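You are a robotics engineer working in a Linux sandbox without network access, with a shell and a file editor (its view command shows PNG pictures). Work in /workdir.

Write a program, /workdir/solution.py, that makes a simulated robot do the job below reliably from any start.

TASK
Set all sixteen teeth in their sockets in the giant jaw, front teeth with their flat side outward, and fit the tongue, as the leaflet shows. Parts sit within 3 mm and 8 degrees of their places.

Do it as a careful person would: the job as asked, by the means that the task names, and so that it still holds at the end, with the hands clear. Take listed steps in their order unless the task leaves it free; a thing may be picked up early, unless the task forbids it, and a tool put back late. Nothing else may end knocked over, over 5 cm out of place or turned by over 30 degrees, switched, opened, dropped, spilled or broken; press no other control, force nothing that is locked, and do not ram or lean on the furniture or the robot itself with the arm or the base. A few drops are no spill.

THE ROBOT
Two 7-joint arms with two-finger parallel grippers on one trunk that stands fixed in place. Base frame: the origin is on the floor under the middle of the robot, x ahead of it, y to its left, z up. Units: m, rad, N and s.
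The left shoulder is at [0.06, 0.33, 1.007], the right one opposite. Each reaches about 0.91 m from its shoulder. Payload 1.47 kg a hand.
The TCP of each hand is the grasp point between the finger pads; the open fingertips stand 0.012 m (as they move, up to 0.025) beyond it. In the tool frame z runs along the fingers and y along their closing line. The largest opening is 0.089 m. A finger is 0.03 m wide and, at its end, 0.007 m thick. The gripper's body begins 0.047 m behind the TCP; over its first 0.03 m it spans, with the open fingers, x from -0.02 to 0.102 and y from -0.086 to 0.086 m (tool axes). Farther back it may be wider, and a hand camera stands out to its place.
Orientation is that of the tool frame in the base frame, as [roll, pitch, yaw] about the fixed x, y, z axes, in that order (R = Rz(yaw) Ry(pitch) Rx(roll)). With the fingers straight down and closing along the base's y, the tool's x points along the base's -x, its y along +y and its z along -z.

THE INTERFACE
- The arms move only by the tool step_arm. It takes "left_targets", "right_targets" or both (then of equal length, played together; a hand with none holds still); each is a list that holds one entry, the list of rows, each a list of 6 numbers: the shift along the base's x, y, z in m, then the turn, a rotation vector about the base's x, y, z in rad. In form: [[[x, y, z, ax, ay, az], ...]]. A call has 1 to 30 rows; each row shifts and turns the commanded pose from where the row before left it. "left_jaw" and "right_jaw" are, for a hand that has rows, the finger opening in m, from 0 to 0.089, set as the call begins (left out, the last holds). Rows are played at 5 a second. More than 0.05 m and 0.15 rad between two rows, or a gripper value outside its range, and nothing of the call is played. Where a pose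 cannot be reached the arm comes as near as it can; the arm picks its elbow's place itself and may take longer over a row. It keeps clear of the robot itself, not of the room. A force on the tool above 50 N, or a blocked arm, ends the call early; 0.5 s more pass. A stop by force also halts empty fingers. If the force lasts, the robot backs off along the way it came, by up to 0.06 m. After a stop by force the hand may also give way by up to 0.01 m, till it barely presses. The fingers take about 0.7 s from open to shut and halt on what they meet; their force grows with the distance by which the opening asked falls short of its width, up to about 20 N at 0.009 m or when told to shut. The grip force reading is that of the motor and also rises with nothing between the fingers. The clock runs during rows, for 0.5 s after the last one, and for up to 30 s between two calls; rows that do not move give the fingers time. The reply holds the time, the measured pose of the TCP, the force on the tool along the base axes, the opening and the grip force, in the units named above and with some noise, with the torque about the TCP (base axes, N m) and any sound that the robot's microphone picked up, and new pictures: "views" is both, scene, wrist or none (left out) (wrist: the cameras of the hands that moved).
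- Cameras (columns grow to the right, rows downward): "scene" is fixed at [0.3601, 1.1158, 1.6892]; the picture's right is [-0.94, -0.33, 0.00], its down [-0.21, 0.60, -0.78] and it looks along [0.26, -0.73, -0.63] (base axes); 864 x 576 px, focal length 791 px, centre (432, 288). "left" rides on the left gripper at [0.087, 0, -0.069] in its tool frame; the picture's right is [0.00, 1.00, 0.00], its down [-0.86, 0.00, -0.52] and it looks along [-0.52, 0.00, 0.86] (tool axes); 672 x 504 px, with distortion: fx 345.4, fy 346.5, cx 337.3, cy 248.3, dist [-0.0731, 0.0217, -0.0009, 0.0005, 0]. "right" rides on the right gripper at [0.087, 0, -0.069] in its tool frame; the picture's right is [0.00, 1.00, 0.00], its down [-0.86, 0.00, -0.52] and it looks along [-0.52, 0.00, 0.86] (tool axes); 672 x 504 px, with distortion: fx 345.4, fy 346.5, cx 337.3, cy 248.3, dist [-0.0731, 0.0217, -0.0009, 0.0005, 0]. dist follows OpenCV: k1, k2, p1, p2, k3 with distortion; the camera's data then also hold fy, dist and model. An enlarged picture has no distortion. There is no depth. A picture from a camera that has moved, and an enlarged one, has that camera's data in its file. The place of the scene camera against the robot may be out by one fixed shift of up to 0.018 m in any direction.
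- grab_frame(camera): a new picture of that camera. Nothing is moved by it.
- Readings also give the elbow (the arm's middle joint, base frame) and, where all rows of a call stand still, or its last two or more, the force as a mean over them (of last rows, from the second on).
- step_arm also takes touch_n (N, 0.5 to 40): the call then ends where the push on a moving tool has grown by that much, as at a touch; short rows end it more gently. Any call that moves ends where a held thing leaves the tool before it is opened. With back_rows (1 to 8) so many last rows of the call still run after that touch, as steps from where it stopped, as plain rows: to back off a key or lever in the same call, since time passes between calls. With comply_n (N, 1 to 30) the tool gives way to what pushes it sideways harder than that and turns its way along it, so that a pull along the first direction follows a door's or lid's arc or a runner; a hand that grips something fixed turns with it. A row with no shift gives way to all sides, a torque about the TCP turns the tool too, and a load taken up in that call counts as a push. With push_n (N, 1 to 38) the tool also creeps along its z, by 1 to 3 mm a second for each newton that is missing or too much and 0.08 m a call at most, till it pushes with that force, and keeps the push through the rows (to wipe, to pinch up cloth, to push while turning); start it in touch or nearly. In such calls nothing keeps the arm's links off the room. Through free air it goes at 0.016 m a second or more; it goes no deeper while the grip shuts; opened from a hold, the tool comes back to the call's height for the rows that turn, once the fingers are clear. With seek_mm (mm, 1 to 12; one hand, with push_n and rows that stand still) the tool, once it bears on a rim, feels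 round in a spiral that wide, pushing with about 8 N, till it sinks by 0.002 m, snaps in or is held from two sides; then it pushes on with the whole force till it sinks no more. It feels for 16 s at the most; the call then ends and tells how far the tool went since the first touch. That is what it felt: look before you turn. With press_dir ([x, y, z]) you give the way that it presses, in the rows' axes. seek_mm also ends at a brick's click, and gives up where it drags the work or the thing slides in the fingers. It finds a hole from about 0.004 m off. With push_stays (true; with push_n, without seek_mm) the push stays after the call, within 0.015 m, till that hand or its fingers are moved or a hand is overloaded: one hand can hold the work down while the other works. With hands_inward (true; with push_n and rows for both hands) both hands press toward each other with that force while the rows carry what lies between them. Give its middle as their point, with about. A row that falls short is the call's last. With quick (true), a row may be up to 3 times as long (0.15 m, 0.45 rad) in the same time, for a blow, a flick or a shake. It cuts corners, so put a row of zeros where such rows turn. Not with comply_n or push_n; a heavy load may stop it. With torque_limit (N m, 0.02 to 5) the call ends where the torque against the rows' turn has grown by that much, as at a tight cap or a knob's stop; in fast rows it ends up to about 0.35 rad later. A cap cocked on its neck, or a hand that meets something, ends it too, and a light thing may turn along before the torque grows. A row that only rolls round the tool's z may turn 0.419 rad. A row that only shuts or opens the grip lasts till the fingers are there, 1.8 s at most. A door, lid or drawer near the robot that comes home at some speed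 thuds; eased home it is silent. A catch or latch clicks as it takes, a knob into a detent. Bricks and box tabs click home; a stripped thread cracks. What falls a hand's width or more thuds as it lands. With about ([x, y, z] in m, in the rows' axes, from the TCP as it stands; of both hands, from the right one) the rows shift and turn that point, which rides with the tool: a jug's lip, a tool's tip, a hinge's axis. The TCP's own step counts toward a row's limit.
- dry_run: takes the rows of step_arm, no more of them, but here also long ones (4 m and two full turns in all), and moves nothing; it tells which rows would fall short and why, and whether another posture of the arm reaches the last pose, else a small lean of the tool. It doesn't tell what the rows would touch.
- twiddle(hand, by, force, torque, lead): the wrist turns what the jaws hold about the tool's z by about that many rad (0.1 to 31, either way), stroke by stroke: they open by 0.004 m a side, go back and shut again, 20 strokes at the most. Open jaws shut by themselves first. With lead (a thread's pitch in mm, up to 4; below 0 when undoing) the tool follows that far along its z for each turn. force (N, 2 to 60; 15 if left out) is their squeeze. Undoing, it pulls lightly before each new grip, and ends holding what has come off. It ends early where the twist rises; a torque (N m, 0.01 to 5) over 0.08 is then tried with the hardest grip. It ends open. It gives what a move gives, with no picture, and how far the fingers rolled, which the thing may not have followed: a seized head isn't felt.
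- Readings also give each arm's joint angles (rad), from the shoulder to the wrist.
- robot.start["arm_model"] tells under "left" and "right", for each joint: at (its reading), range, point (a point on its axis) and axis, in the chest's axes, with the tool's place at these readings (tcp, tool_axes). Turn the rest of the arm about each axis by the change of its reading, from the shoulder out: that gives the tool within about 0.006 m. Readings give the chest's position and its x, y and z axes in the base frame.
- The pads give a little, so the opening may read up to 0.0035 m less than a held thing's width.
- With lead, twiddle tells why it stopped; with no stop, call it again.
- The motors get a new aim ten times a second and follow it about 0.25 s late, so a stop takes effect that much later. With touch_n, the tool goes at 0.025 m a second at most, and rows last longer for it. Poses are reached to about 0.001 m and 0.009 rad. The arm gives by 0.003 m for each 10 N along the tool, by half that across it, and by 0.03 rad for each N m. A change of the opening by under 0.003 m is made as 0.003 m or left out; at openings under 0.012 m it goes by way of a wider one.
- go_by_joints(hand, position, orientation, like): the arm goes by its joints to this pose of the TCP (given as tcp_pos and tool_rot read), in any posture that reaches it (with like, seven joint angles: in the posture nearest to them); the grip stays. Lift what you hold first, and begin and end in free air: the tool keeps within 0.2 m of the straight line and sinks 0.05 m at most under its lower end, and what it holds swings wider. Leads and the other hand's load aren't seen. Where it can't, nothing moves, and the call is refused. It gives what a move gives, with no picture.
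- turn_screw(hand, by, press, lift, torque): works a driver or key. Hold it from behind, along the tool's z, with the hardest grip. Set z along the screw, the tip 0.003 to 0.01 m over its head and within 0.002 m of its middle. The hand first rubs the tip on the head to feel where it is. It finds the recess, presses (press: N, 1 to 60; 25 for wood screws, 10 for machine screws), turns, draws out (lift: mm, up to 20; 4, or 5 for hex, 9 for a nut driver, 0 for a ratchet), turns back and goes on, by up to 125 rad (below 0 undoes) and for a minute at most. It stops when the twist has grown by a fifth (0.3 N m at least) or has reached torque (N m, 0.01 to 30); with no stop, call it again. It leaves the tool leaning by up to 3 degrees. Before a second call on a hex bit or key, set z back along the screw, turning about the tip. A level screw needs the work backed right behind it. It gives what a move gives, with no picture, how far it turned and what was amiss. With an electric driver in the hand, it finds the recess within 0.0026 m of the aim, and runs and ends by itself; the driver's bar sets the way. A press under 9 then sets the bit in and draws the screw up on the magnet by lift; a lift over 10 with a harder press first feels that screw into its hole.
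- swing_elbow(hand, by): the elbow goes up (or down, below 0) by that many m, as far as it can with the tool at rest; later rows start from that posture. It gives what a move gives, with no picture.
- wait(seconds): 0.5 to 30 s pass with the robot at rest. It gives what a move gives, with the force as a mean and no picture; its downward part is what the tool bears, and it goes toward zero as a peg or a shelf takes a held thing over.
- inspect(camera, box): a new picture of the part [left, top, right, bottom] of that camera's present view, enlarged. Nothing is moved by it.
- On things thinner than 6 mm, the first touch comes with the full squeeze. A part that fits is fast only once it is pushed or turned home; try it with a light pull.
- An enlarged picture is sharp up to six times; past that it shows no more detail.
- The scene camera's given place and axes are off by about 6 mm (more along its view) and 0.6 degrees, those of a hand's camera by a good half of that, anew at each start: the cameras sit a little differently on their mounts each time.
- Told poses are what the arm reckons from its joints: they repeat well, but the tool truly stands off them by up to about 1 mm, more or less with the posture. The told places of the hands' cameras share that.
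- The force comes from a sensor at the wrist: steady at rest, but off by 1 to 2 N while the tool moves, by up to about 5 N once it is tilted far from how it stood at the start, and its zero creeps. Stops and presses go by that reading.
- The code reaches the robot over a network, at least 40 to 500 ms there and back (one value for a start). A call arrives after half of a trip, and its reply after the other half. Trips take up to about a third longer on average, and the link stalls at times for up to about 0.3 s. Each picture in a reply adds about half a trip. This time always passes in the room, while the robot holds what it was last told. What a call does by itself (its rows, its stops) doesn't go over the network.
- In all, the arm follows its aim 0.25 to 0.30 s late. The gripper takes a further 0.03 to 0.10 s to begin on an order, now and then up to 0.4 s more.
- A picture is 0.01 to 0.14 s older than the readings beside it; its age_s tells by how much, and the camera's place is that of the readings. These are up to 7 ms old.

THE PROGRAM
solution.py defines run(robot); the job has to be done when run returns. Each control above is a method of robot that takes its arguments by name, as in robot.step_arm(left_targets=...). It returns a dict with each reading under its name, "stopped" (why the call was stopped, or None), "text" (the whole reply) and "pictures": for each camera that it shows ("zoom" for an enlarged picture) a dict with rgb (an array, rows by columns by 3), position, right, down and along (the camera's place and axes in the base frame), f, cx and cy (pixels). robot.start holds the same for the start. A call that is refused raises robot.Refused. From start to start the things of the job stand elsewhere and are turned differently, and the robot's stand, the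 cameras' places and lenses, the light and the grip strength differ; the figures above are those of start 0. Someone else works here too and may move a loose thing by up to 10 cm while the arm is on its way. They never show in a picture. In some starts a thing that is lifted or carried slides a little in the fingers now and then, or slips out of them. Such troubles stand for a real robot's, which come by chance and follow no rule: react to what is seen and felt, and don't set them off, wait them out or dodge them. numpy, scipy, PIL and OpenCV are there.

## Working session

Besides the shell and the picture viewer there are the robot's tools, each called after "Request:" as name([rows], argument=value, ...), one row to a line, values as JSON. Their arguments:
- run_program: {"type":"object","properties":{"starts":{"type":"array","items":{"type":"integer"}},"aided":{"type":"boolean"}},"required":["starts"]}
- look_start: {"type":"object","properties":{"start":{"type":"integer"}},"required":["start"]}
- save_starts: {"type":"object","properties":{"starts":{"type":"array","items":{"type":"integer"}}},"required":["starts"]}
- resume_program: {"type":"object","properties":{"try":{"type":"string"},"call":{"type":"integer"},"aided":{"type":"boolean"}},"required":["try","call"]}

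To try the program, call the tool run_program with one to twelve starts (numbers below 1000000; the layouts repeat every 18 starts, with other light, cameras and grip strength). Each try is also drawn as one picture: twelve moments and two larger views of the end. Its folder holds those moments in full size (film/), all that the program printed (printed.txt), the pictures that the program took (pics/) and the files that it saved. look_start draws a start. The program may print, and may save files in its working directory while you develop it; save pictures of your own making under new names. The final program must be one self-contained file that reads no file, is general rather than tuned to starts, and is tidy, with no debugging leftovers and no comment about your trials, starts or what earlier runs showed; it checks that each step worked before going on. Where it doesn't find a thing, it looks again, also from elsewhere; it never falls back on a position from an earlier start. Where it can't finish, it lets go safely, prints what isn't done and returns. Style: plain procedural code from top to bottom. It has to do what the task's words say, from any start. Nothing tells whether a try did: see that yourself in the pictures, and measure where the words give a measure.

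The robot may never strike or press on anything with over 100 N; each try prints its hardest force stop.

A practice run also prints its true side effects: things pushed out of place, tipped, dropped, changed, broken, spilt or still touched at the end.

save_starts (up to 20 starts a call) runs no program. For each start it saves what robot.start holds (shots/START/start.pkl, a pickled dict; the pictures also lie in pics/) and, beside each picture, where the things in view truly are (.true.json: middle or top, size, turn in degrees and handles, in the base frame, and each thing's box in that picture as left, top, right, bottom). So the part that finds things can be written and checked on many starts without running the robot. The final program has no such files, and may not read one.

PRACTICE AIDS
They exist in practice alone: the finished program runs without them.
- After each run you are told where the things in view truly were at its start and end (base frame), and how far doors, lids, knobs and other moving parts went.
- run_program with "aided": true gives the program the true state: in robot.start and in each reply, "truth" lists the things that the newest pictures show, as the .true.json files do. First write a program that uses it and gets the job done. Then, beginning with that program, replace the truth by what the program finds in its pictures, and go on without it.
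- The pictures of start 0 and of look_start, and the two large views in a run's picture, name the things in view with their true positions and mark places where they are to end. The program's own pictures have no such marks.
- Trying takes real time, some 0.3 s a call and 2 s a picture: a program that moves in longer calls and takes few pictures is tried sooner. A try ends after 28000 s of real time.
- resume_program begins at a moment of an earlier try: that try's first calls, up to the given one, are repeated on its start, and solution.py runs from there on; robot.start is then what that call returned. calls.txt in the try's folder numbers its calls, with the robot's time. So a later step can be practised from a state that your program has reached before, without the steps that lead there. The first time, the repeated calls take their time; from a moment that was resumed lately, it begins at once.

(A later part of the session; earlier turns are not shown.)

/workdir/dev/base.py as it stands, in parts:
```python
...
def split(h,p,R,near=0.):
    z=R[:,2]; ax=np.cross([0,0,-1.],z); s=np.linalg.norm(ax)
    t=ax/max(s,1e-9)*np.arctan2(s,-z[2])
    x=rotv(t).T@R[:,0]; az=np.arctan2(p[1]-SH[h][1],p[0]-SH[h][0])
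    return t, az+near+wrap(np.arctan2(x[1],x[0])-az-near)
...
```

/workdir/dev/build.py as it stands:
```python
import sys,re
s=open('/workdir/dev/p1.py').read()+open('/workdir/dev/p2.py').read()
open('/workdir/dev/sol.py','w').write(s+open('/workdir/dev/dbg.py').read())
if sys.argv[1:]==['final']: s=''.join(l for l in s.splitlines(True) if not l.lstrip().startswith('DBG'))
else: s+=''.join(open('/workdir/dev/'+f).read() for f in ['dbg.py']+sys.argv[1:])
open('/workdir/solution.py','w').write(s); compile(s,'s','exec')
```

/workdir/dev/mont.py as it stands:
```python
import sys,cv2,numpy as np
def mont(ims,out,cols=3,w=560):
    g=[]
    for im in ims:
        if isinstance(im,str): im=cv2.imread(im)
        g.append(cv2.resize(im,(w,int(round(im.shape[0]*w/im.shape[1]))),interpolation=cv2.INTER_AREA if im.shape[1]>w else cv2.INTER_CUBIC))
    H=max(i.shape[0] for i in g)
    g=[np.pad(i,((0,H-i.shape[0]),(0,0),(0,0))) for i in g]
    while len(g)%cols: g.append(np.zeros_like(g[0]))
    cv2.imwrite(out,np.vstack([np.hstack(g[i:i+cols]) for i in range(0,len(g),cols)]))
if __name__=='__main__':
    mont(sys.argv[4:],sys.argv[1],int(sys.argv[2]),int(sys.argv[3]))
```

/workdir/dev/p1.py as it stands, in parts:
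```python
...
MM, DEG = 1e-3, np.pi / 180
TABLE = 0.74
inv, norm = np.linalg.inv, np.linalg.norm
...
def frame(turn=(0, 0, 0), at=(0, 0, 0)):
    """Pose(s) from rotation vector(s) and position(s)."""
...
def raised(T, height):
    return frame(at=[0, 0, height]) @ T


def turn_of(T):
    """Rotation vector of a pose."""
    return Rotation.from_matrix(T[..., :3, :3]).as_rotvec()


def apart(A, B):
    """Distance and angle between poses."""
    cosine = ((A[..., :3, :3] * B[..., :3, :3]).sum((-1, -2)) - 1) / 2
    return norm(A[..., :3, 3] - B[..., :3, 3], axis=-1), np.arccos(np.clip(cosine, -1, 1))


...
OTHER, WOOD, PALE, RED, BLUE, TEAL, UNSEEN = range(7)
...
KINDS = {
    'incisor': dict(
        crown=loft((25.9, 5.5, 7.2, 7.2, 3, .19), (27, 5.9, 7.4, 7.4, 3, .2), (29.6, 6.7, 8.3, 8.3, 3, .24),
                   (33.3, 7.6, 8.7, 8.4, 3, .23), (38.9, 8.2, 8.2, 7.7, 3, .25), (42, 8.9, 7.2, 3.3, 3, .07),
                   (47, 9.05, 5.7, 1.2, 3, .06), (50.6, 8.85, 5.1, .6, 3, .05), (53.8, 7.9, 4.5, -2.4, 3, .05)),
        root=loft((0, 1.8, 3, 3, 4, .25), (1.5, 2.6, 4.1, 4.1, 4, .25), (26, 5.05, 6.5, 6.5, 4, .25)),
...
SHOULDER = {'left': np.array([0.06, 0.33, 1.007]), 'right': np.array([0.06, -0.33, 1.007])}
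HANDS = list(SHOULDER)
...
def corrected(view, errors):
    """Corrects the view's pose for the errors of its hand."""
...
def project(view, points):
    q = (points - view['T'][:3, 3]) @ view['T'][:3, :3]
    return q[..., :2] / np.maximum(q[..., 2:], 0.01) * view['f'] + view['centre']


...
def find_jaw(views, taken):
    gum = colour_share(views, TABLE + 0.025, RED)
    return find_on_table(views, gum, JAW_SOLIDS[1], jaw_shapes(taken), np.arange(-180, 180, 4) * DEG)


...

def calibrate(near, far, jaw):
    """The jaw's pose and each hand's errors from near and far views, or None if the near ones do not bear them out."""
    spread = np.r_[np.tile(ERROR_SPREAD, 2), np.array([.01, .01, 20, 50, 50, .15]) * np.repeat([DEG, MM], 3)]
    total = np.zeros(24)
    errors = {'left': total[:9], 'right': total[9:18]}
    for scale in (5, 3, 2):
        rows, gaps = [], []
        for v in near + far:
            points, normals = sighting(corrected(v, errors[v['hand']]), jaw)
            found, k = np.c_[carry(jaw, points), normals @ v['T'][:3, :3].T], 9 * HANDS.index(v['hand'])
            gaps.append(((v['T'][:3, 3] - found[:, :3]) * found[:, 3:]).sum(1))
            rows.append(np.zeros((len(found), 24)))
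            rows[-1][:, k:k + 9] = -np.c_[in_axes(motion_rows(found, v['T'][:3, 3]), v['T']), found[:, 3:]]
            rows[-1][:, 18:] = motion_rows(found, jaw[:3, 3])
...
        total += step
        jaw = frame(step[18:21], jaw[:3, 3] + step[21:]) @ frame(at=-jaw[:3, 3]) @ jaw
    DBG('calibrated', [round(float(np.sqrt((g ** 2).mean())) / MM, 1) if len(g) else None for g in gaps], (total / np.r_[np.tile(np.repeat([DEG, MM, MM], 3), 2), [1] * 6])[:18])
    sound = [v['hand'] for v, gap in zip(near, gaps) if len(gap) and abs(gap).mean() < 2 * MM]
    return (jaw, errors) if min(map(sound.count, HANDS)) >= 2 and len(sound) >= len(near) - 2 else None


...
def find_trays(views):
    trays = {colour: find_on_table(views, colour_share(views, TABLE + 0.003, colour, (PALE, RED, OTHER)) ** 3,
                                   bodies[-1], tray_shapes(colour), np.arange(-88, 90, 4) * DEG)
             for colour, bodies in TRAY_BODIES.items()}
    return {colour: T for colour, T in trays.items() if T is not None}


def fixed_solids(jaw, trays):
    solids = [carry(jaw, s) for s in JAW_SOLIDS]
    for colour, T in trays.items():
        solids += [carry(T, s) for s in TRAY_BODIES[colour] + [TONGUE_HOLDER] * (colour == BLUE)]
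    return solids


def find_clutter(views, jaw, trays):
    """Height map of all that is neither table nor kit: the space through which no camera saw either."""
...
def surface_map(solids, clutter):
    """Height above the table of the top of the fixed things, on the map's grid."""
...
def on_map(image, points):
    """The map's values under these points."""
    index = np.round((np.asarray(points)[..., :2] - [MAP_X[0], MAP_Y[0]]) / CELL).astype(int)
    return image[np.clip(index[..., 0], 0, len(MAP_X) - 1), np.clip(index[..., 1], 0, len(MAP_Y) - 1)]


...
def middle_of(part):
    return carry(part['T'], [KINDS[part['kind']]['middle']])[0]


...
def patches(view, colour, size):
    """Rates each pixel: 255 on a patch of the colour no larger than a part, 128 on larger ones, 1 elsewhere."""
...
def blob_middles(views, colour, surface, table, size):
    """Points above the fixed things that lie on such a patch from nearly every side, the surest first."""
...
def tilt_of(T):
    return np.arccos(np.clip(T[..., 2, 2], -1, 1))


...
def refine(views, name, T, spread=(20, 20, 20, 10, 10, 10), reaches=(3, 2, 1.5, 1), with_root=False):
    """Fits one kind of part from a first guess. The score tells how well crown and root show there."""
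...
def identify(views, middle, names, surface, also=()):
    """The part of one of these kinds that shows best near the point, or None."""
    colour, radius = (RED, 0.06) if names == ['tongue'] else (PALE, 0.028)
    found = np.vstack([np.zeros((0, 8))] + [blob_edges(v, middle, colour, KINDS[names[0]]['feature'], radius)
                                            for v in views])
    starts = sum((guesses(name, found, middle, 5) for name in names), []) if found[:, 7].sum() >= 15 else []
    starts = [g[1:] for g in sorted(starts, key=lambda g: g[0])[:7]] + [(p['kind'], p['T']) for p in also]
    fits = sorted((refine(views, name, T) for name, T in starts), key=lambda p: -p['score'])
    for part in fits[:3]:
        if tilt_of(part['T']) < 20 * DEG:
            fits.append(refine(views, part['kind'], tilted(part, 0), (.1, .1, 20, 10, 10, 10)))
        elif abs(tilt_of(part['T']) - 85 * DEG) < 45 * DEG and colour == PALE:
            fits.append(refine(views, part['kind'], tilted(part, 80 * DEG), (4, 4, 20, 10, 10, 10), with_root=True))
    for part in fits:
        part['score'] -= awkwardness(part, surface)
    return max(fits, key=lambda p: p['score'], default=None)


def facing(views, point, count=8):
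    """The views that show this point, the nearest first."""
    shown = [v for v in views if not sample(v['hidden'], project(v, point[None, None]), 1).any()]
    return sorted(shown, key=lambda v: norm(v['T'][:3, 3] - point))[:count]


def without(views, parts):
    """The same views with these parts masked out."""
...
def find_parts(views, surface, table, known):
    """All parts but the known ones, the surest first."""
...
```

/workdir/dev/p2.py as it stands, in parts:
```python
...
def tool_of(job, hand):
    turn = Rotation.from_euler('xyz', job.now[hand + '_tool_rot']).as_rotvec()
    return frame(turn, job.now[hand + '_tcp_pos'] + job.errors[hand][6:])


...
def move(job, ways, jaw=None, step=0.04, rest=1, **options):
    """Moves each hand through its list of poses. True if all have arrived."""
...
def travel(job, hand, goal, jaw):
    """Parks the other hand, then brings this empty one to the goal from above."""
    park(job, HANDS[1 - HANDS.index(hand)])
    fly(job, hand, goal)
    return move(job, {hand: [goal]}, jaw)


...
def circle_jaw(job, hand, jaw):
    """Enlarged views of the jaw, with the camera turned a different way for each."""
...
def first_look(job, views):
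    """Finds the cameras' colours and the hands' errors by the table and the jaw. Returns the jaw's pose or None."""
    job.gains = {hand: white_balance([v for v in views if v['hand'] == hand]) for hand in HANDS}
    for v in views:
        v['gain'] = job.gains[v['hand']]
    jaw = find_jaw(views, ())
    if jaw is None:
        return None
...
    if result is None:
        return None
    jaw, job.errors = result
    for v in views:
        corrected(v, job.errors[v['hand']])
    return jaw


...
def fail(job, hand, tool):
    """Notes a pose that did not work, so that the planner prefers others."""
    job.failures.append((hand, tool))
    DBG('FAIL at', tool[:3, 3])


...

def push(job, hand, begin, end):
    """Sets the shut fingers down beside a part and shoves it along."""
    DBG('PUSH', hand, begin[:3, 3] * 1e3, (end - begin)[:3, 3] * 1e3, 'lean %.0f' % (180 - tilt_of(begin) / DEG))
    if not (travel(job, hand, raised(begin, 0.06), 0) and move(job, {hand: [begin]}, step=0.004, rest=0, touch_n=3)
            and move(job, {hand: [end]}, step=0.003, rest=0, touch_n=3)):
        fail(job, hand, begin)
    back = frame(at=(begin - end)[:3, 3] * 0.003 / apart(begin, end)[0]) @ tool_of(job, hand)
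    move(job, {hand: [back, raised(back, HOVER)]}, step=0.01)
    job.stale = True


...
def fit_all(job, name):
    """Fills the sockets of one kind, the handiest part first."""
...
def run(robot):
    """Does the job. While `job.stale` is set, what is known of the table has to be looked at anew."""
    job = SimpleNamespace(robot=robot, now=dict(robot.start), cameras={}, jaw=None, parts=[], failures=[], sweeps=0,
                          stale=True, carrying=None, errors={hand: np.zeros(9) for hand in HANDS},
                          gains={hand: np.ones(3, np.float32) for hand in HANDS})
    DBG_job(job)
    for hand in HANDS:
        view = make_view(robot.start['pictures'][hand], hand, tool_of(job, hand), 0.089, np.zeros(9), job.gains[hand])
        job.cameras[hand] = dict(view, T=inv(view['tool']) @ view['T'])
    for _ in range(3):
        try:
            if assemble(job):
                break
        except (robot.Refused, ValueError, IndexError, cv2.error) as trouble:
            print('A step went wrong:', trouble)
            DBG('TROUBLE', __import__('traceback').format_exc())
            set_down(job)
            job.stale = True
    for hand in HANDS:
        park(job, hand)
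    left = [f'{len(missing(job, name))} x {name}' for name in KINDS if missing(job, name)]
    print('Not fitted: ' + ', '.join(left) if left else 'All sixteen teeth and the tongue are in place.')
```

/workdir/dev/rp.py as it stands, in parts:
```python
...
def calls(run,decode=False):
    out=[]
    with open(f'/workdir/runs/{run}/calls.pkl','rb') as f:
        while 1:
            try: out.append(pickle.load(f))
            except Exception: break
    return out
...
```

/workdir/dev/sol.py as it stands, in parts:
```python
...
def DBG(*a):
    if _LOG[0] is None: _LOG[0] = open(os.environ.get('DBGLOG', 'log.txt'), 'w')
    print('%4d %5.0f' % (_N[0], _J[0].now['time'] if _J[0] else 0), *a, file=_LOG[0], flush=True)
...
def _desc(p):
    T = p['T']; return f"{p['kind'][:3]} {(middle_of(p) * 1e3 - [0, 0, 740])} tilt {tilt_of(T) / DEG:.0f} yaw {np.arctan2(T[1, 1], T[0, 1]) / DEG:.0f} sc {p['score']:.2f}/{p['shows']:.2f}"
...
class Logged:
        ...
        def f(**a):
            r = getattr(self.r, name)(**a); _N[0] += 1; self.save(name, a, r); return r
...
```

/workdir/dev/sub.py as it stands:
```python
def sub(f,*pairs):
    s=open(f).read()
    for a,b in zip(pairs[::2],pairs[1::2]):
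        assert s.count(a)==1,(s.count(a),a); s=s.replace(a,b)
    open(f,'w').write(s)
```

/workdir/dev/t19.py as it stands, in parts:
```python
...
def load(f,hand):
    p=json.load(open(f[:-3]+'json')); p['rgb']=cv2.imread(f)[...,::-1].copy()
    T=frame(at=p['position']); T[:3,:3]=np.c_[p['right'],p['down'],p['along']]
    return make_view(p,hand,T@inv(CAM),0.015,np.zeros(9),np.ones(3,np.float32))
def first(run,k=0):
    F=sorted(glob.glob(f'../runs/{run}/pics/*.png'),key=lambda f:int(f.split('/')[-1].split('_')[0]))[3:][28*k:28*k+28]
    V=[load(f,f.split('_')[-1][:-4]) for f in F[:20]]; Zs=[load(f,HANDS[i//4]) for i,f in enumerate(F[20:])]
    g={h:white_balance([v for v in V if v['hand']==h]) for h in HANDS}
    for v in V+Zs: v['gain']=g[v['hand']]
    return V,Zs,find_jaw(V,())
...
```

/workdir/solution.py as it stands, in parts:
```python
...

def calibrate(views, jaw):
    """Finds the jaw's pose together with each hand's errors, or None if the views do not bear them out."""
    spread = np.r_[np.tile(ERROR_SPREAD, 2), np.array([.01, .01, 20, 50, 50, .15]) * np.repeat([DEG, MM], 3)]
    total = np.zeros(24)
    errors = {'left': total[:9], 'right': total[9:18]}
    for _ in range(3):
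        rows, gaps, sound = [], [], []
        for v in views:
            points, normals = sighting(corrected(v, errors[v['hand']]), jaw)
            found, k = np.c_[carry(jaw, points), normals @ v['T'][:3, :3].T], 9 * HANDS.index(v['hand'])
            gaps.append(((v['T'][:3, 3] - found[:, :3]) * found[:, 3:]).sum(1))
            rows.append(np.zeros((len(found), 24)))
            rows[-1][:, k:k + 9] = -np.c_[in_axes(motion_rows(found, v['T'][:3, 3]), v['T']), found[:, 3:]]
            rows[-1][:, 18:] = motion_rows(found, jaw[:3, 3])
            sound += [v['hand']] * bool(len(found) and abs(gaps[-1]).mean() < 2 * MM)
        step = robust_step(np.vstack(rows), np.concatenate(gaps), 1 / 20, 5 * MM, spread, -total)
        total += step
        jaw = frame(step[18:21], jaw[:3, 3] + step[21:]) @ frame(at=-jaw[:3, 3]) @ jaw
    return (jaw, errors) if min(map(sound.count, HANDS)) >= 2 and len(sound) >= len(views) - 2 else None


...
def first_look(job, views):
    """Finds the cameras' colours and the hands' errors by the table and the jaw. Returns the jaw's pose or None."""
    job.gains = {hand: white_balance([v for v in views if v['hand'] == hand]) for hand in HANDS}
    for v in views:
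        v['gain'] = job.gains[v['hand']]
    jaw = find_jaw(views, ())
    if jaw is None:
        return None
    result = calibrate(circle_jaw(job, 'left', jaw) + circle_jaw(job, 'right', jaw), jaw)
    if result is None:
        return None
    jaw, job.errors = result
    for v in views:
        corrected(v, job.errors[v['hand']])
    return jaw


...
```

```bash
cd /workdir/dev; python - <<'E'
from sub import sub
sub('p2.py','''def push(job, hand, begin, end):
    """Sets the shut fingers down beside a part and shoves it along."""
    DBG('PUSH', hand,''','''def push(job, hand, begin, end, drag):
    """Sets the shut fingers down beside a part and shoves it along, or on its top and drags it with a light press."""
    DBG('PUSH', drag, hand,''',
'''    if not (travel(job, hand, raised(begin, 0.06), 0) and move(job, {hand: [begin]}, step=0.004, rest=0, touch_n=3)
            and move(job, {hand: [end]}, step=0.003, rest=0, touch_n=3)):
        fail(job, hand, begin)
    back = frame(at=(begin - end)[:3, 3] * 0.003 / apart(begin, end)[0]) @ tool_of(job, hand)
''','''    way = (end - begin)[:3, 3]
    ready = travel(job, hand, raised(begin, 0.06), 0) and move(job, {hand: [begin]}, step=0.004, rest=0, touch_n=3)
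    if ready and drag:
        move(job, {hand: [raised(begin, -0.012)]}, step=0.001, rest=0, touch_n=2)
        DBG('touch', (tool_of(job, hand) - begin)[:3, 3] * 1e3, job.now[hand + '_wrist_force'])
        move(job, {hand: [frame(at=way) @ tool_of(job, hand)]}, step=0.003, rest=0, push_n=4, press_dir=[0, 0, -1])
        DBG('dragged', (tool_of(job, hand) - begin)[:3, 3] * 1e3, job.now[hand + '_wrist_force'])
    if not ready or drag or not move(job, {hand: [end]}, step=0.003, rest=0, touch_n=3):
        fail(job, hand, begin)
    back = frame(at=(Z * drag - way / norm(way) * (not drag)) * 0.003) @ tool_of(job, hand)
''')
E
cat > inj_res.py <<'E'


# ---- test: go on from the saved state of 028_start111
def assemble(job):
    old = pickle.load(open('/workdir/dev/jobs.pkl', 'rb'))['028_start111']
    for k in ('jaw', 'errors', 'gains', 'trays', 'clutter', 'table', 'surface', 'parts'): setattr(job, k, getattr(old, k))
    job.stale = False; job.sweeps = 2
    fit_all(job, 'tongue')
    return True
_run2 = run
class Fresh:
    def __init__(self, r):
        self.r = r; self.Refused = r.Refused
        a, b = r.grab_frame(camera='left'), r.grab_frame(camera='right')
        self.start = {**r.start, **a, **b, 'pictures': {**a['pictures'], **b['pictures']}}
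    def __getattr__(self, n): return getattr(self.r, n)
def run(robot): _run2(Fresh(robot))
E
python build.py inj_res.py
```

```text
(no output)
```

Request:
resume_program(try="028_start111", call=613)

```text
start 111: the program ran to its end; ended at 1743 s after 596 calls; force stops 0; side effects: club pile was pushed out of place; picture: runs/031_start111/film.png
truly, at the start (base frame, m): giant jaw middle [0.74, 0.18, 0.762], turned -90.0 degrees; incisor tooth middle [0.644, 0.463, 0.772], turned -90.0 degrees; incisor tooth middle [0.704, 0.408, 0.772], turned -90.0 degrees; incisor tooth middle [0.667, -0.195, 0.767], turned 153.0 degrees; incisor tooth middle [0.758, -0.189, 0.767], turned 16.0 degrees; canine tooth middle [0.704, 0.518, 0.774], turned -90.0 degrees; canine tooth middle [0.66, -0.157, 0.774], turned -90.0 degrees; premolar tooth middle [0.644, 0.407, 0.77], turned -90.0 degrees; premolar tooth middle [0.704, 0.352, 0.77], turned -90.0 degrees; premolar tooth middle [0.66, 0.007, 0.77], turned -90.0 degrees; premolar tooth middle [0.72, -0.048, 0.77], turned -90.0 degrees; molar tooth middle [0.644, 0.518, 0.769], turned -90.0 degrees; molar tooth middle [0.644, 0.353, 0.769], turned -90.0 degrees; molar tooth middle [0.704, 0.463, 0.769], turned -90.0 degrees; molar tooth middle [0.66, -0.047, 0.769], turned -90.0 degrees; molar tooth middle [0.72, -0.102, 0.769], turned -90.0 degrees
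truly, at the end (base frame, m): giant jaw middle [0.74, 0.18, 0.762], turned -90.0 degrees; incisor tooth middle [0.659, 0.189, 0.786], turned -104.0 degrees; incisor tooth middle [0.667, 0.206, 0.786], turned -127.0 degrees; incisor tooth middle [0.659, 0.171, 0.786], turned -74.0 degrees; incisor tooth middle [0.667, 0.155, 0.786], turned -50.0 degrees; canine tooth middle [0.682, 0.14, 0.789], turned -38.0 degrees; canine tooth middle [0.682, 0.22, 0.789], turned -142.0 degrees; premolar tooth middle [0.701, 0.233, 0.784], turned -152.0 degrees; premolar tooth middle [0.723, 0.242, 0.784], turned -160.0 degrees; premolar tooth middle [0.702, 0.128, 0.784], turned -28.0 degrees; premolar tooth middle [0.723, 0.118, 0.784], turned -21.0 degrees; molar tooth middle [0.751, 0.109, 0.783], turned 166.0 degrees; molar tooth middle [0.751, 0.251, 0.783], turned -166.0 degrees; molar tooth middle [0.786, 0.102, 0.783], turned 172.0 degrees; molar tooth middle [0.786, 0.257, 0.783], turned 8.0 degrees; molar tooth middle [0.821, 0.26, 0.783], turned 1.0 degrees
Not fitted: 1 x tongue
```

```bash
cd /workdir; cp dev/final_027.py solution.py; cut -c1-170 runs/031*/log.txt | head -80
```

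```text
   7   875 look ton [846.2 612.1  21.5] tilt 59 yaw 66 sc 0.89/0.85 moved 0.1 0 
   7   875 NOPLAN
   7   875 PUSH True left [836.4 599.4 815.1] [-57.5 -48.2   0. ] lean 45
  11   893 stopped stopped in row 7 (left hand): the force on the tool changed by as much as was asked; the commanded pose now lies on the row's line, as far along as the
  11   893 touch [-0.5  0.3 -4.4] [-0.1, 0.3, -0.4]
  12   898 SHORT left 43.2 mm 0.6 deg [778.4 551.4 810.8] lean 45 stretch 539 [ 0.2  1.1 -0.6  1.5 -0.3 -0.   1. ]
  12   898 dragged [-56.  -48.1 -47.6] [2.0, 2.0, 3.1]
  12   898 FAIL at [0.8 0.6 0.8]
  13   901 SHORT left 5.1 mm 0.5 deg [780.4 551.2 810.6] lean 46 stretch 540 [ 0.1  1.  -0.6  1.6 -0.3  0.   0.9]
  46   929 SURVEY jaw [740.5 179.9 740. ] -0.1 trays [(array([689.7, -75.1]), 0), (array([675.3, 435. ]), 0)] t80 i46
  54   943 look ton [848.  612.5  21.5] tilt 59 yaw 71 sc 0.89/0.85 moved 1.7 2 
  56   947 SHORT left 3.0 mm 0.4 deg [804.  479.4 907.5] lean 38 stretch 549 [-0.2  0.7 -0.   1.5  0.   0.3 -0. ]
  61   951 look inc [1018.3  344.9    6.3] tilt 85 yaw 162 sc 0.32/0.37 moved 1.1 7 
  68   957 look inc [1018.2  344.9    6.4] tilt 86 yaw 163 sc 0.31/0.37 moved 1.0 9 
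  75   965 look ton [847.8 612.3  21.7] tilt 59 yaw 71 sc 0.87/0.84 moved 0.3 0 
  75   965 NOPLAN
  75   965 PUSH True left [820.2 588.7 801.7] [-57.5 -48.2   0. ] lean 30
  78   984 SHORT left 2.4 mm 0.3 deg [820.2 588.7 801.7] lean 30 stretch 616 [-0.4  1.1  0.1  1.   0.   0.5 -1.3]
  79   987 stopped stopped in row 12 (left hand): the force on the tool changed by as much as was asked; the commanded pose now lies on the row's line, as far along as th
  79   987 touch [-0.4  0.2 -6.5] [0.3, 0.5, 0.2]
  80   992 SHORT left 28.4 mm 0.7 deg [762.3 540.7 795.2] lean 30 stretch 546 [-0.4  0.9  0.1  1.5  0.   0.2 -1.2]
  80   992 dragged [-55.3 -46.9 -34.8] [2.4, 2.7, 3.3]
  80   992 FAIL at [0.8 0.6 0.8]
  81   995 SHORT left 6.7 mm 0.5 deg [764.9 541.8 809.9] lean 31 stretch 546 [-0.4  0.8  0.1  1.6  0.   0.3 -1.2]
 114  1023 SURVEY jaw [740.3 179.7 740. ] -0.2 trays [(array([690.2, -75.4]), 0), (array([666.8, 427.2]), 0)] t85
 122  1037 look ton [848.7 613.8  21.3] tilt 59 yaw 73 sc 0.87/0.84 moved 1.1 1 
 129  1043 look ton [848.7 613.7  20.9] tilt 59 yaw 73 sc 0.87/0.84 moved 0.4 0 
 129  1043 NOPLAN
 129  1043 PUSH True left [820.7 580.8 800.1] [-57.5 -48.2   0. ] lean 45
 133  1065 touch [ -0.5   0.4 -11.7] [0.0, 0.7, -0.2]
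 134  1070 SHORT left 20.8 mm 0.6 deg [762.7 533.  788.5] lean 45 stretch 523 [ 0.2  1.  -0.6  1.6 -0.3 -0.1  1. ]
 134  1070 dragged [-56.1 -47.  -32.4] [1.6, 3.2, 4.2]
 134  1070 FAIL at [0.8 0.6 0.8]
 135  1073 SHORT left 5.9 mm 0.6 deg [764.6 533.8 810.8] lean 45 stretch 521 [ 0.2  0.9 -0.6  1.7 -0.3 -0.   1. ]
 168  1102 SURVEY jaw [740.4 179.9 740. ] -0.1 trays [(array([690.2, -75.3]), 0), (array([661.7, 421.1]), -1)] t75
 176  1117 look ton [849.4 614.5  21.4] tilt 59 yaw 76 sc 0.90/0.85 moved 2.3 4 
 183  1125 look ton [849.2 614.4  21.2] tilt 59 yaw 76 sc 0.86/0.82 moved 0.2 0 
 183  1125 NOPLAN
 183  1125 PUSH True left [835.7 613.3 816.2] [-37.5 -65.    0. ] lean 45
 187  1148 touch [  0.3   0.2 -11.1] [-0.2, 0.7, -0.1]
 188  1153 SHORT left 35.6 mm 0.0 deg [798.5 548.6 805.1] lean 45 stretch 553 [-0.6  1.   0.4  1.5  0.3 -0.  -1.3]
 188  1153 dragged [-36.9 -65.2 -46.7] [-0.1, 0.5, -0.2]
 188  1153 FAIL at [0.8 0.6 0.8]
 222  1186 SURVEY jaw [740.3 179.8 740. ] -0.1 trays [(array([690.2, -75.4]), 0), (array([661.4, 421.2]), -1)] t84
 230  1199 look ton [850.6 615.1  21.1] tilt 59 yaw 80 sc 0.88/0.83 moved 0.7 1 
 237  1207 look ton [850.6 614.8  21.1] tilt 59 yaw 80 sc 0.89/0.84 moved 0.3 0 
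 237  1207 NOPLAN
 237  1207 PUSH True left [828.3 585.  802.8] [-37.5 -65.    0. ] lean 30
 241  1228 stopped stopped in row 13 (left hand): the force on the tool changed by as much as was asked; the commanded pose now lies on the row's line, as far along as th
 241  1228 touch [  0.2   0.2 -12. ] [0.4, 0.6, -0.1]
 242  1234 SHORT left 22.6 mm 0.6 deg [791.  520.3 790.8] lean 30 stretch 572 [-0.1  1.  -0.2  1.4 -0.1  0.3  1. ]
 242  1234 dragged [-35.6 -61.3 -34.3] [1.9, 4.1, 3.6]
 242  1234 FAIL at [0.8 0.6 0.8]
 243  1236 SHORT left 7.0 mm 0.6 deg [792.7 523.7 811.5] lean 31 stretch 571 [-0.1  0.9 -0.2  1.4 -0.1  0.4  1. ]
 276  1264 SURVEY jaw [740.2 179.7 740. ] -0.2 trays [(array([689.7, -75.3]), 0), (array([652.8, 411.6]), -3)] t82
 284  1277 look ton [852.  615.5  21.3] tilt 58 yaw 82 sc 0.90/0.84 moved 1.5 1 
 291  1283 look ton [852.  615.5  21. ] tilt 58 yaw 83 sc 0.87/0.82 moved 0.4 0 
 291  1283 NOPLAN
 291  1283 PUSH True left [828.9 591.3 803. ] [-37.5 -65.    0. ] lean 30
 293  1303 SHORT left 2.7 mm 0.2 deg [828.9 591.3 863. ] lean 30 stretch 630 [-0.4  1.1  0.1  0.9  0.1  0.7 -1. ]
 295  1311 stopped stopped in row 13 (left hand): the force on the tool changed by as much as was asked; the commanded pose now lies on the row's line, as far along as th
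 295  1311 touch [ 1.4 -0.4 -8.5] [-0.1, 0.7, -0.3]
 296  1317 SHORT left 25.8 mm 0.2 deg [792.8 526.  794.5] lean 30 stretch 573 [-0.4  1.   0.2  1.4  0.1  0.3 -1. ]
 296  1317 dragged [-35.6 -62.5 -34.1] [0.9, 3.2, 3.8]
 296  1317 FAIL at [0.8 0.6 0.8]
 297  1319 SHORT left 6.4 mm 0.5 deg [793.3 528.8 811.9] lean 30 stretch 574 [-0.4  0.9  0.1  1.4  0.1  0.4 -0.9]
 330  1347 SURVEY jaw [740.4 179.9 740. ] -0.1 trays [(array([689.8, -75.2]), 0), (array([652.8, 411.4]), -3)] t85
 338  1359 look ton [853.7 617.4  20.9] tilt 58 yaw 87 sc 0.87/0.82 moved 1.0 0 
 345  1366 look ton [853.6 617.3  21.2] tilt 58 yaw 87 sc 0.87/0.82 moved 0.4 0 
 345  1366 NOPLAN
 345  1366 PUSH True left [832.9 589.6 798.6] [-37.5 -65.    0. ] lean 30
 349  1394 stopped stopped in row 11 (left hand): the force on the tool changed by as much as was asked; the commanded pose now lies on the row's line, as far along as th
 349  1394 touch [-0.1  0.7 -8.3] [0.3, 0.5, -0.1]
 350  1400 SHORT left 16.6 mm 0.6 deg [795.3 525.3 790.3] lean 30 stretch 577 [-0.1  1.  -0.1  1.3 -0.2  0.3 -2.1]
 350  1400 dragged [-37.9 -64.1 -24.9] [0.2, 0.9, 1.3]
 350  1400 FAIL at [0.8 0.6 0.8]
 384  1431 SURVEY jaw [740.4 179.8 740. ] -0.2 trays [(array([690.2, -75.4]), 0), (array([652.5, 411.6]), -3)] t80 i47
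 392  1444 look ton [854.7 618.3  21.1] tilt 58 yaw 87 sc 0.89/0.84 moved 1.3 1 
 399  1452 look inc [1014.4  345.    11.8] tilt 82 yaw 7 sc 0.41/0.37 moved 1.4 5 
 406  1458 look inc [1014.9  344.9   10.5] tilt 80 yaw 9 sc 0.41/0.36 moved 1.1 6 
```

```bash
cd /workdir/dev; cp p1.py p1_drag.py; cp p2.py p2_drag.py; cp p1_v6.py p1.py; cp p2_v6.py p2.py; python - <<'E'
from sub import sub
sub('p1.py',
'''def calibrate(views, jaw):
    """Finds the jaw's pose together with each hand's errors, or None if the views do not bear them out."""''',
'''def calibrate(near, far, jaw):
    """The jaw's pose and each hand's errors from near and far views, or None if the near ones do not bear them out."""''',
'''    for _ in range(3):
        rows, gaps, sound = [], [], []
        for v in views:
            points, normals = sighting''','''    for scale in (5, 3, 2):
        rows, gaps = [], []
        for v in near + far:
            points, normals = sighting''',
'''            sound += [v['hand']] * bool(len(found) and abs(gaps[-1]).mean() < 2 * MM)
''','',
'1 / 20, 5 * MM, spread','1 / 20, scale * MM, spread',
'''    return (jaw, errors) if min(map(sound.count, HANDS)) >= 2 and len(sound) >= len(views) - 2 else None''',
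'''    sound = [v['hand'] for v, gap in zip(near, gaps) if len(gap) and abs(gap).mean() < 2 * MM]
    return (jaw, errors) if min(map(sound.count, HANDS)) >= 2 and len(sound) >= len(near) - 2 else None''')
sub('p2.py',"circle_jaw(job, 'right', jaw), jaw)","circle_jaw(job, 'right', jaw), views, jaw)")
E
python build.py final; diff final_027.py ../solution.py; awk 'length>120' ../solution.py
cat > t33.py <<'E'
# old against new calibration, judged on the close-ups of each run (three looks, and three looks plus the view from the grip)
from t19 import *
import pickle,re
for run in sys.argv[1:]:
    V,Zs,jaw,old,P,job=pickle.load(open(f'/tmp/st_{run}.pkl','rb')); gains={v['hand']:v['gain'] for v in V}
    r=calibrate(Zs,V,find_jaw([corrected(v,np.zeros(9)) for v in V],()))
    if r is None: print(run,'REJECTED'); continue
    d=f'../runs/{run}'; s=''.join({'step_arm':'s','go_by_joints':'J','inspect':'i','grab_frame':'g'}[l.split()[3]] for l in open(d+'/calls.txt'))
    F=sorted(glob.glob(d+'/pics/*.png'),key=lambda f:int(f.split('/')[-1].split('_')[0]))[3:]; pic=dict(zip([i for i,c in enumerate(s) if c in 'ig'],F))
    res=[[],[]]
    for m in list(re.finditer('sisisiJsissssg',s))[:10]:
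        fs=[pic[m.start()+k] for k in (1,3,5,8)]; v=load(fs[3],'left')
        p=min(P,key=lambda p:norm(project(v,middle_of(p))-[336,252])); hand=min(HANDS,key=lambda h:norm(middle_of(p)-SHOULDER[h]))
        for out,e in zip(res,(old,r[1])):
            W=[corrected(dict(load(f,hand),gain=gains[hand]),e[hand]) for f in fs]
            q=refine(W[:3],p['kind'],p['T']); g=refine(W[3:],p['kind'],q['T'],(2,2,2,1.5,1.5,1.5))
            if q['score']>0.4: out.append((q['score'],norm(middle_of(g)-middle_of(q))*1e3))
    print(run,len(res[0]),*['score %.2f grip-view shift %.2f |'%tuple(np.median(x,0)) for x in res],'jaw',(r[0][:3,3]*1e3).round(1),'%.1f'%(turn_of(r[0])[2]/DEG),flush=True)
E
export OMP_NUM_THREADS=1 OPENBLAS_NUM_THREADS=1; R=$(ls /tmp/st_*.pkl | sed 's/.*st_//;s/.pkl//' | grep -v ^026); (python t33.py $(echo "$R" | head -9) > o1.txt 2>&1 &); python t33.py $(echo "$R" | tail -9) > o2.txt 2>&1; sleep 8; cat o1.txt o2.txt
```

```text
425,426c425,426
< def calibrate(views, jaw):
<     """Finds the jaw's pose together with each hand's errors, or None if the views do not bear them out."""
---
> def calibrate(near, far, jaw):
>     """The jaw's pose and each hand's errors from near and far views, or None if the near ones do not bear them out."""
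430,432c430,432
<     for _ in range(3):
<         rows, gaps, sound = [], [], []
<         for v in views:
---
>     for scale in (5, 3, 2):
>         rows, gaps = [], []
>         for v in near + far:
439,440c439
<             sound += [v['hand']] * bool(len(found) and abs(gaps[-1]).mean() < 2 * MM)
<         step = robust_step(np.vstack(rows), np.concatenate(gaps), 1 / 20, 5 * MM, spread, -total)
---
>         step = robust_step(np.vstack(rows), np.concatenate(gaps), 1 / 20, scale * MM, spread, -total)
443c442,443
<     return (jaw, errors) if min(map(sound.count, HANDS)) >= 2 and len(sound) >= len(views) - 2 else None
---
>     sound = [v['hand'] for v, gap in zip(near, gaps) if len(gap) and abs(gap).mean() < 2 * MM]
>     return (jaw, errors) if min(map(sound.count, HANDS)) >= 2 and len(sound) >= len(near) - 2 else None
1240c1240
<     result = calibrate(circle_jaw(job, 'left', jaw) + circle_jaw(job, 'right', jaw), jaw)
---
>     result = calibrate(circle_jaw(job, 'left', jaw) + circle_jaw(job, 'right', jaw), views, jaw)
027_start105 10 score 0.92 grip-view shift 0.88 | score 1.01 grip-view shift 0.63 | jaw [740.2  30.8 740.1] 0.1
027_start106 10 score 0.97 grip-view shift 0.53 | score 1.02 grip-view shift 0.45 | jaw [738.7  79.1 739.9] -0.0
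027_start107 10 score 1.02 grip-view shift 0.44 | score 1.02 grip-view shift 0.47 | jaw [722.   26.9 740. ] -0.9
027_start108 10 score 0.97 grip-view shift 0.67 | score 1.02 grip-view shift 0.51 | jaw [724.6 125.  740. ] -2.6
027_start109 9 score 0.95 grip-view shift 0.60 | score 1.02 grip-view shift 0.51 | jaw [738.4 229.5 739.9] -0.0
027_start110 10 score 1.01 grip-view shift 0.31 | score 1.03 grip-view shift 0.39 | jaw [740.7 129.  740. ] -0.0
028_start111 10 score 0.96 grip-view shift 0.53 | score 1.01 grip-view shift 0.57 | jaw [740.  179.9 740. ] -0.0
028_start112 10 score 0.98 grip-view shift 0.66 | score 0.99 grip-view shift 0.67 | jaw [740.4 180.5 740. ] 0.0
028_start113 10 score 0.93 grip-view shift 0.62 | score 1.02 grip-view shift 0.71 | jaw [717.8 119.6 740. ] 3.0
028_start114 10 score 0.90 grip-view shift 0.72 | score 1.03 grip-view shift 0.38 | jaw [739.4  30.1 740. ] 0.0
028_start115 10 score 1.00 grip-view shift 0.71 | score 1.02 grip-view shift 0.66 | jaw [733.3  73.3 740. ] 0.8
028_start116 10 score 0.91 grip-view shift 0.55 | score 1.02 grip-view shift 0.41 | jaw [740.5 131.1 740. ] 0.0
030_start117 10 score 1.00 grip-view shift 0.51 | score 1.02 grip-view shift 0.50 | jaw [705.3  18.4 739.9] 3.2
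030_start118 10 score 0.79 grip-view shift 0.84 | score 1.03 grip-view shift 0.37 | jaw [725.6 124.9 740. ] 0.8
030_start119 10 score 0.90 grip-view shift 0.52 | score 1.01 grip-view shift 0.60 | jaw [740.2 131.  740. ] -0.1
030_start120 9 score 0.89 grip-view shift 0.55 | score 1.00 grip-view shift 0.41 | jaw [740.2 130.3 740. ] -0.0
030_start121 10 score 0.90 grip-view shift 0.54 | score 1.03 grip-view shift 0.54 | jaw [739.2 131.3 740.1] 0.0
030_start122 10 score 0.67 grip-view shift 1.18 | score 1.03 grip-view shift 0.52 | jaw [702.6  22.  740. ] 1.4
```

```bash
cd /workdir/dev; cat > t34.py <<'E'
from t19 import *
import pickle
from mont import mont
np.set_printoptions(precision=2,suppress=True,linewidth=200)
ims=[]
for run,at in (('027_start108',(.885,.499,.764)),('030_start118',(.859,.448,.752))):
    V,Zs,jaw,old,P,job=pickle.load(open(f'/tmp/st_{run}.pkl','rb')); at=np.array(at)
    jaw,e=calibrate(Zs,V,find_jaw([corrected(v,np.zeros(9)) for v in V],()))
    for v in V: corrected(v,e[v['hand']])
    trays=find_trays(V); clutter,table=find_clutter(V,jaw,trays); surface=surface_map(fixed_solids(jaw,trays),clutter)
    P=[]
    for _ in range(2): P+=find_parts(without(V,P),surface,table,P)
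    print(run,' '.join('%s%.0f'%(p['kind'][0],100*p['score']) for p in P),[sol._desc(p) for p in P if norm(middle_of(p)-at)<.04])
    B=blob_middles(V,PALE,surface,table,0.06); print(len(B),[(i,(b*1e3).round().tolist()) for i,b in enumerate(B) if norm(b-at)<.04],'surface',on_map(surface,at),on_map(clutter,at),on_map(table,at))
    for v in facing(V,at)[:6]:
        u=project(v,at).astype(int); pad=lambda im:np.pad(im,((60,60),(60,60),(0,0)))[u[1]+10:u[1]+110,u[0]+10:u[0]+110]
        ims+= [pad(v['rgb'][...,::-1]),pad(np.dstack([patches(v,PALE,.06)]*3))]
mont(ims,'ev.png',6,200)
E
python t34.py
```

```text
027_start108 i104 p101 p100 i98 m98 i98 p97 m97 p97 i95 c95 m94 m94 c94 m92 t77 c46 ['can [879.49 499.05   9.28] tilt 83 yaw 141 sc 0.46/0.45']
34 [(12, [880.0, 500.0, 749.0])] surface 0.0 0.0 True
030_start118 i99 p99 p99 p97 i95 m95 m94 p93 c93 i92 c92 m91 i90 m90 m86 m84 t74 ['mol [867.76 455.94  14.65] tilt 77 yaw -165 sc 0.84/0.74']
33 [(11, [868.0, 456.0, 761.0])] surface 0.0 0.0 True
```

View /workdir/dev/ev.png

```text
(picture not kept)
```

```bash
cd /workdir/dev; cp p1.py p1_v7.py; cp p2.py p2_v7.py; python - <<'E'
from sub import sub
sub('p1.py','''    starts = [g[1:] for g in sorted(starts, key=lambda g: g[0])[:7]] + [(p['kind'], p['T']) for p in also]
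''','''    starts = [g[1:] for g in sorted(starts, key=lambda g: g[0])[:7]] + [(p['kind'], p['T']) for p in also]
    if starts and colour == PALE:    # a molar can stand on its crown, which its roots then partly hide
        tip = [*middle[:2], TABLE + on_map(surface, middle) + KINDS['molar']['crown'][:, 2].max()]
        starts += [('molar', frame(turn * DEG * Z, tip) @ frame(np.pi * X)) for turn in (0, 60, 120)]
''')
E
python build.py; python build.py final; cat > t35.py <<'E'
from t19 import *
import pickle,time
np.set_printoptions(precision=1,suppress=True,linewidth=200)
for run in sys.argv[1:]:
    V,Zs,jaw0=first(run); t=time.time()
    jaw,e=calibrate(Zs,V,jaw0)
    for v in V: corrected(v,e[v['hand']])
    trays=find_trays(V); clutter,table=find_clutter(V,jaw,trays); surface=surface_map(fixed_solids(jaw,trays),clutter)
    P=[]
    for _ in range(2):
        if sum(p['score']>0.6 for p in P)<17: P+=find_parts(without(V,P),surface,table,P)
    print(run[9:],''.join(sorted(p['kind'][0] for p in P)),[sol._desc(p) for p in P if p['score']<.7 or tilt_of(p['T'])>2],'%.0fs'%(time.time()-t),flush=True)
E
export OMP_NUM_THREADS=1 OPENBLAS_NUM_THREADS=1; R=$(ls ../runs | grep -E "^(027|028|030)_|026_start100"); (python t35.py $(echo "$R" | head -10) > o1.txt 2>&1 &); python t35.py $(echo "$R" | tail -9) > o2.txt 2>&1; sleep 30; cat o1.txt o2.txt
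```

```text
100 cciiiimmmmmppppt [] 12s
105 cciiiimmmmmmppppt [] 9s
106 cciiiimmmmmmppppt [] 9s
107 cciiiimmmmmmppppt [] 9s
108 cciiiimmmmmmppppt ['mol [885.4 499.6  11.6] tilt 178 yaw -110 sc 0.78/0.72'] 10s
109 cciiiimmmmmmppppt [] 9s
110 cciiiiimmmmmmppppt ['inc [973.7  21.2  10. ] tilt 88 yaw 174 sc 0.46/0.44'] 9s
111 cciiiimmmmmmppppt [] 8s
112 cciiiimmmmmmppppt ['inc [591.7 536.1   6.6] tilt 117 yaw 34 sc 0.77/0.80'] 8s
113 cciiiimmmmmmppppt [] 9s
114 cciiiimmmmmmppppt [] 9s
115 cciiiimmmmmmppppt [] 9s
116 cciiiimmmmmmppppt [] 9s
117 cciiiiimmmmmmppppt ['inc [978.1 294.7  10.4] tilt 87 yaw -170 sc 0.49/0.44'] 10s
118 cciiiimmmmmmppppt [] 10s
119 cciiiimmmmmmppppt [] 9s
120 cciiiimmmmmmppppt [] 9s
121 cciiiimmmmmmppppt [] 9s
122 ccciiiimmmmmmppppt ['can [1000.3   -6.1   45. ] tilt 83 yaw 18 sc 0.49/0.42'] 9s
```

```bash
cd /workdir && python dev/build.py final && wc -l solution.py && awk 'length>120' solution.py | head; grep -n "DBG\|dbg" solution.py | head; diff dev/final_027.py solution.py; ls; ls runs 2>/dev/null | tail
```

```text
1541 solution.py
425,426c425,426
< def calibrate(views, jaw):
<     """Finds the jaw's pose together with each hand's errors, or None if the views do not bear them out."""
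---
> def calibrate(near, far, jaw):
>     """The jaw's pose and each hand's errors from near and far views, or None if the near ones do not bear them out."""
430,432c430,432
<     for _ in range(3):
<         rows, gaps, sound = [], [], []
<         for v in views:
---
>     for scale in (5, 3, 2):
>         rows, gaps = [], []
>         for v in near + far:
439,440c439
<             sound += [v['hand']] * bool(len(found) and abs(gaps[-1]).mean() < 2 * MM)
<         step = robust_step(np.vstack(rows), np.concatenate(gaps), 1 / 20, 5 * MM, spread, -total)
---
>         step = robust_step(np.vstack(rows), np.concatenate(gaps), 1 / 20, scale * MM, spread, -total)
443c442,443
<     return (jaw, errors) if min(map(sound.count, HANDS)) >= 2 and len(sound) >= len(views) - 2 else None
---
>     sound = [v['hand'] for v, gap in zip(near, gaps) if len(gap) and abs(gap).mean() < 2 * MM]
>     return (jaw, errors) if min(map(sound.count, HANDS)) >= 2 and len(sound) >= len(near) - 2 else None
642a643,645
>     if starts and colour == PALE:    # a molar can stand on its crown, which its roots then partly hide
>         tip = [*middle[:2], TABLE + on_map(surface, middle) + KINDS['molar']['crown'][:, 2].max()]
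>         starts += [('molar', frame(turn * DEG * Z, tip) @ frame(np.pi * X)) for turn in (0, 60, 120)]
1240c1243
<     result = calibrate(circle_jaw(job, 'left', jaw) + circle_jaw(job, 'right', jaw), jaw)
---
>     result = calibrate(circle_jaw(job, 'left', jaw) + circle_jaw(job, 'right', jaw), views, jaw)
dev
pics
runs
shots
solution.py
start0
v
028_start115
028_start116
029_start111
030_start117
030_start118
030_start119
030_start120
030_start121
030_start122
031_start111
```

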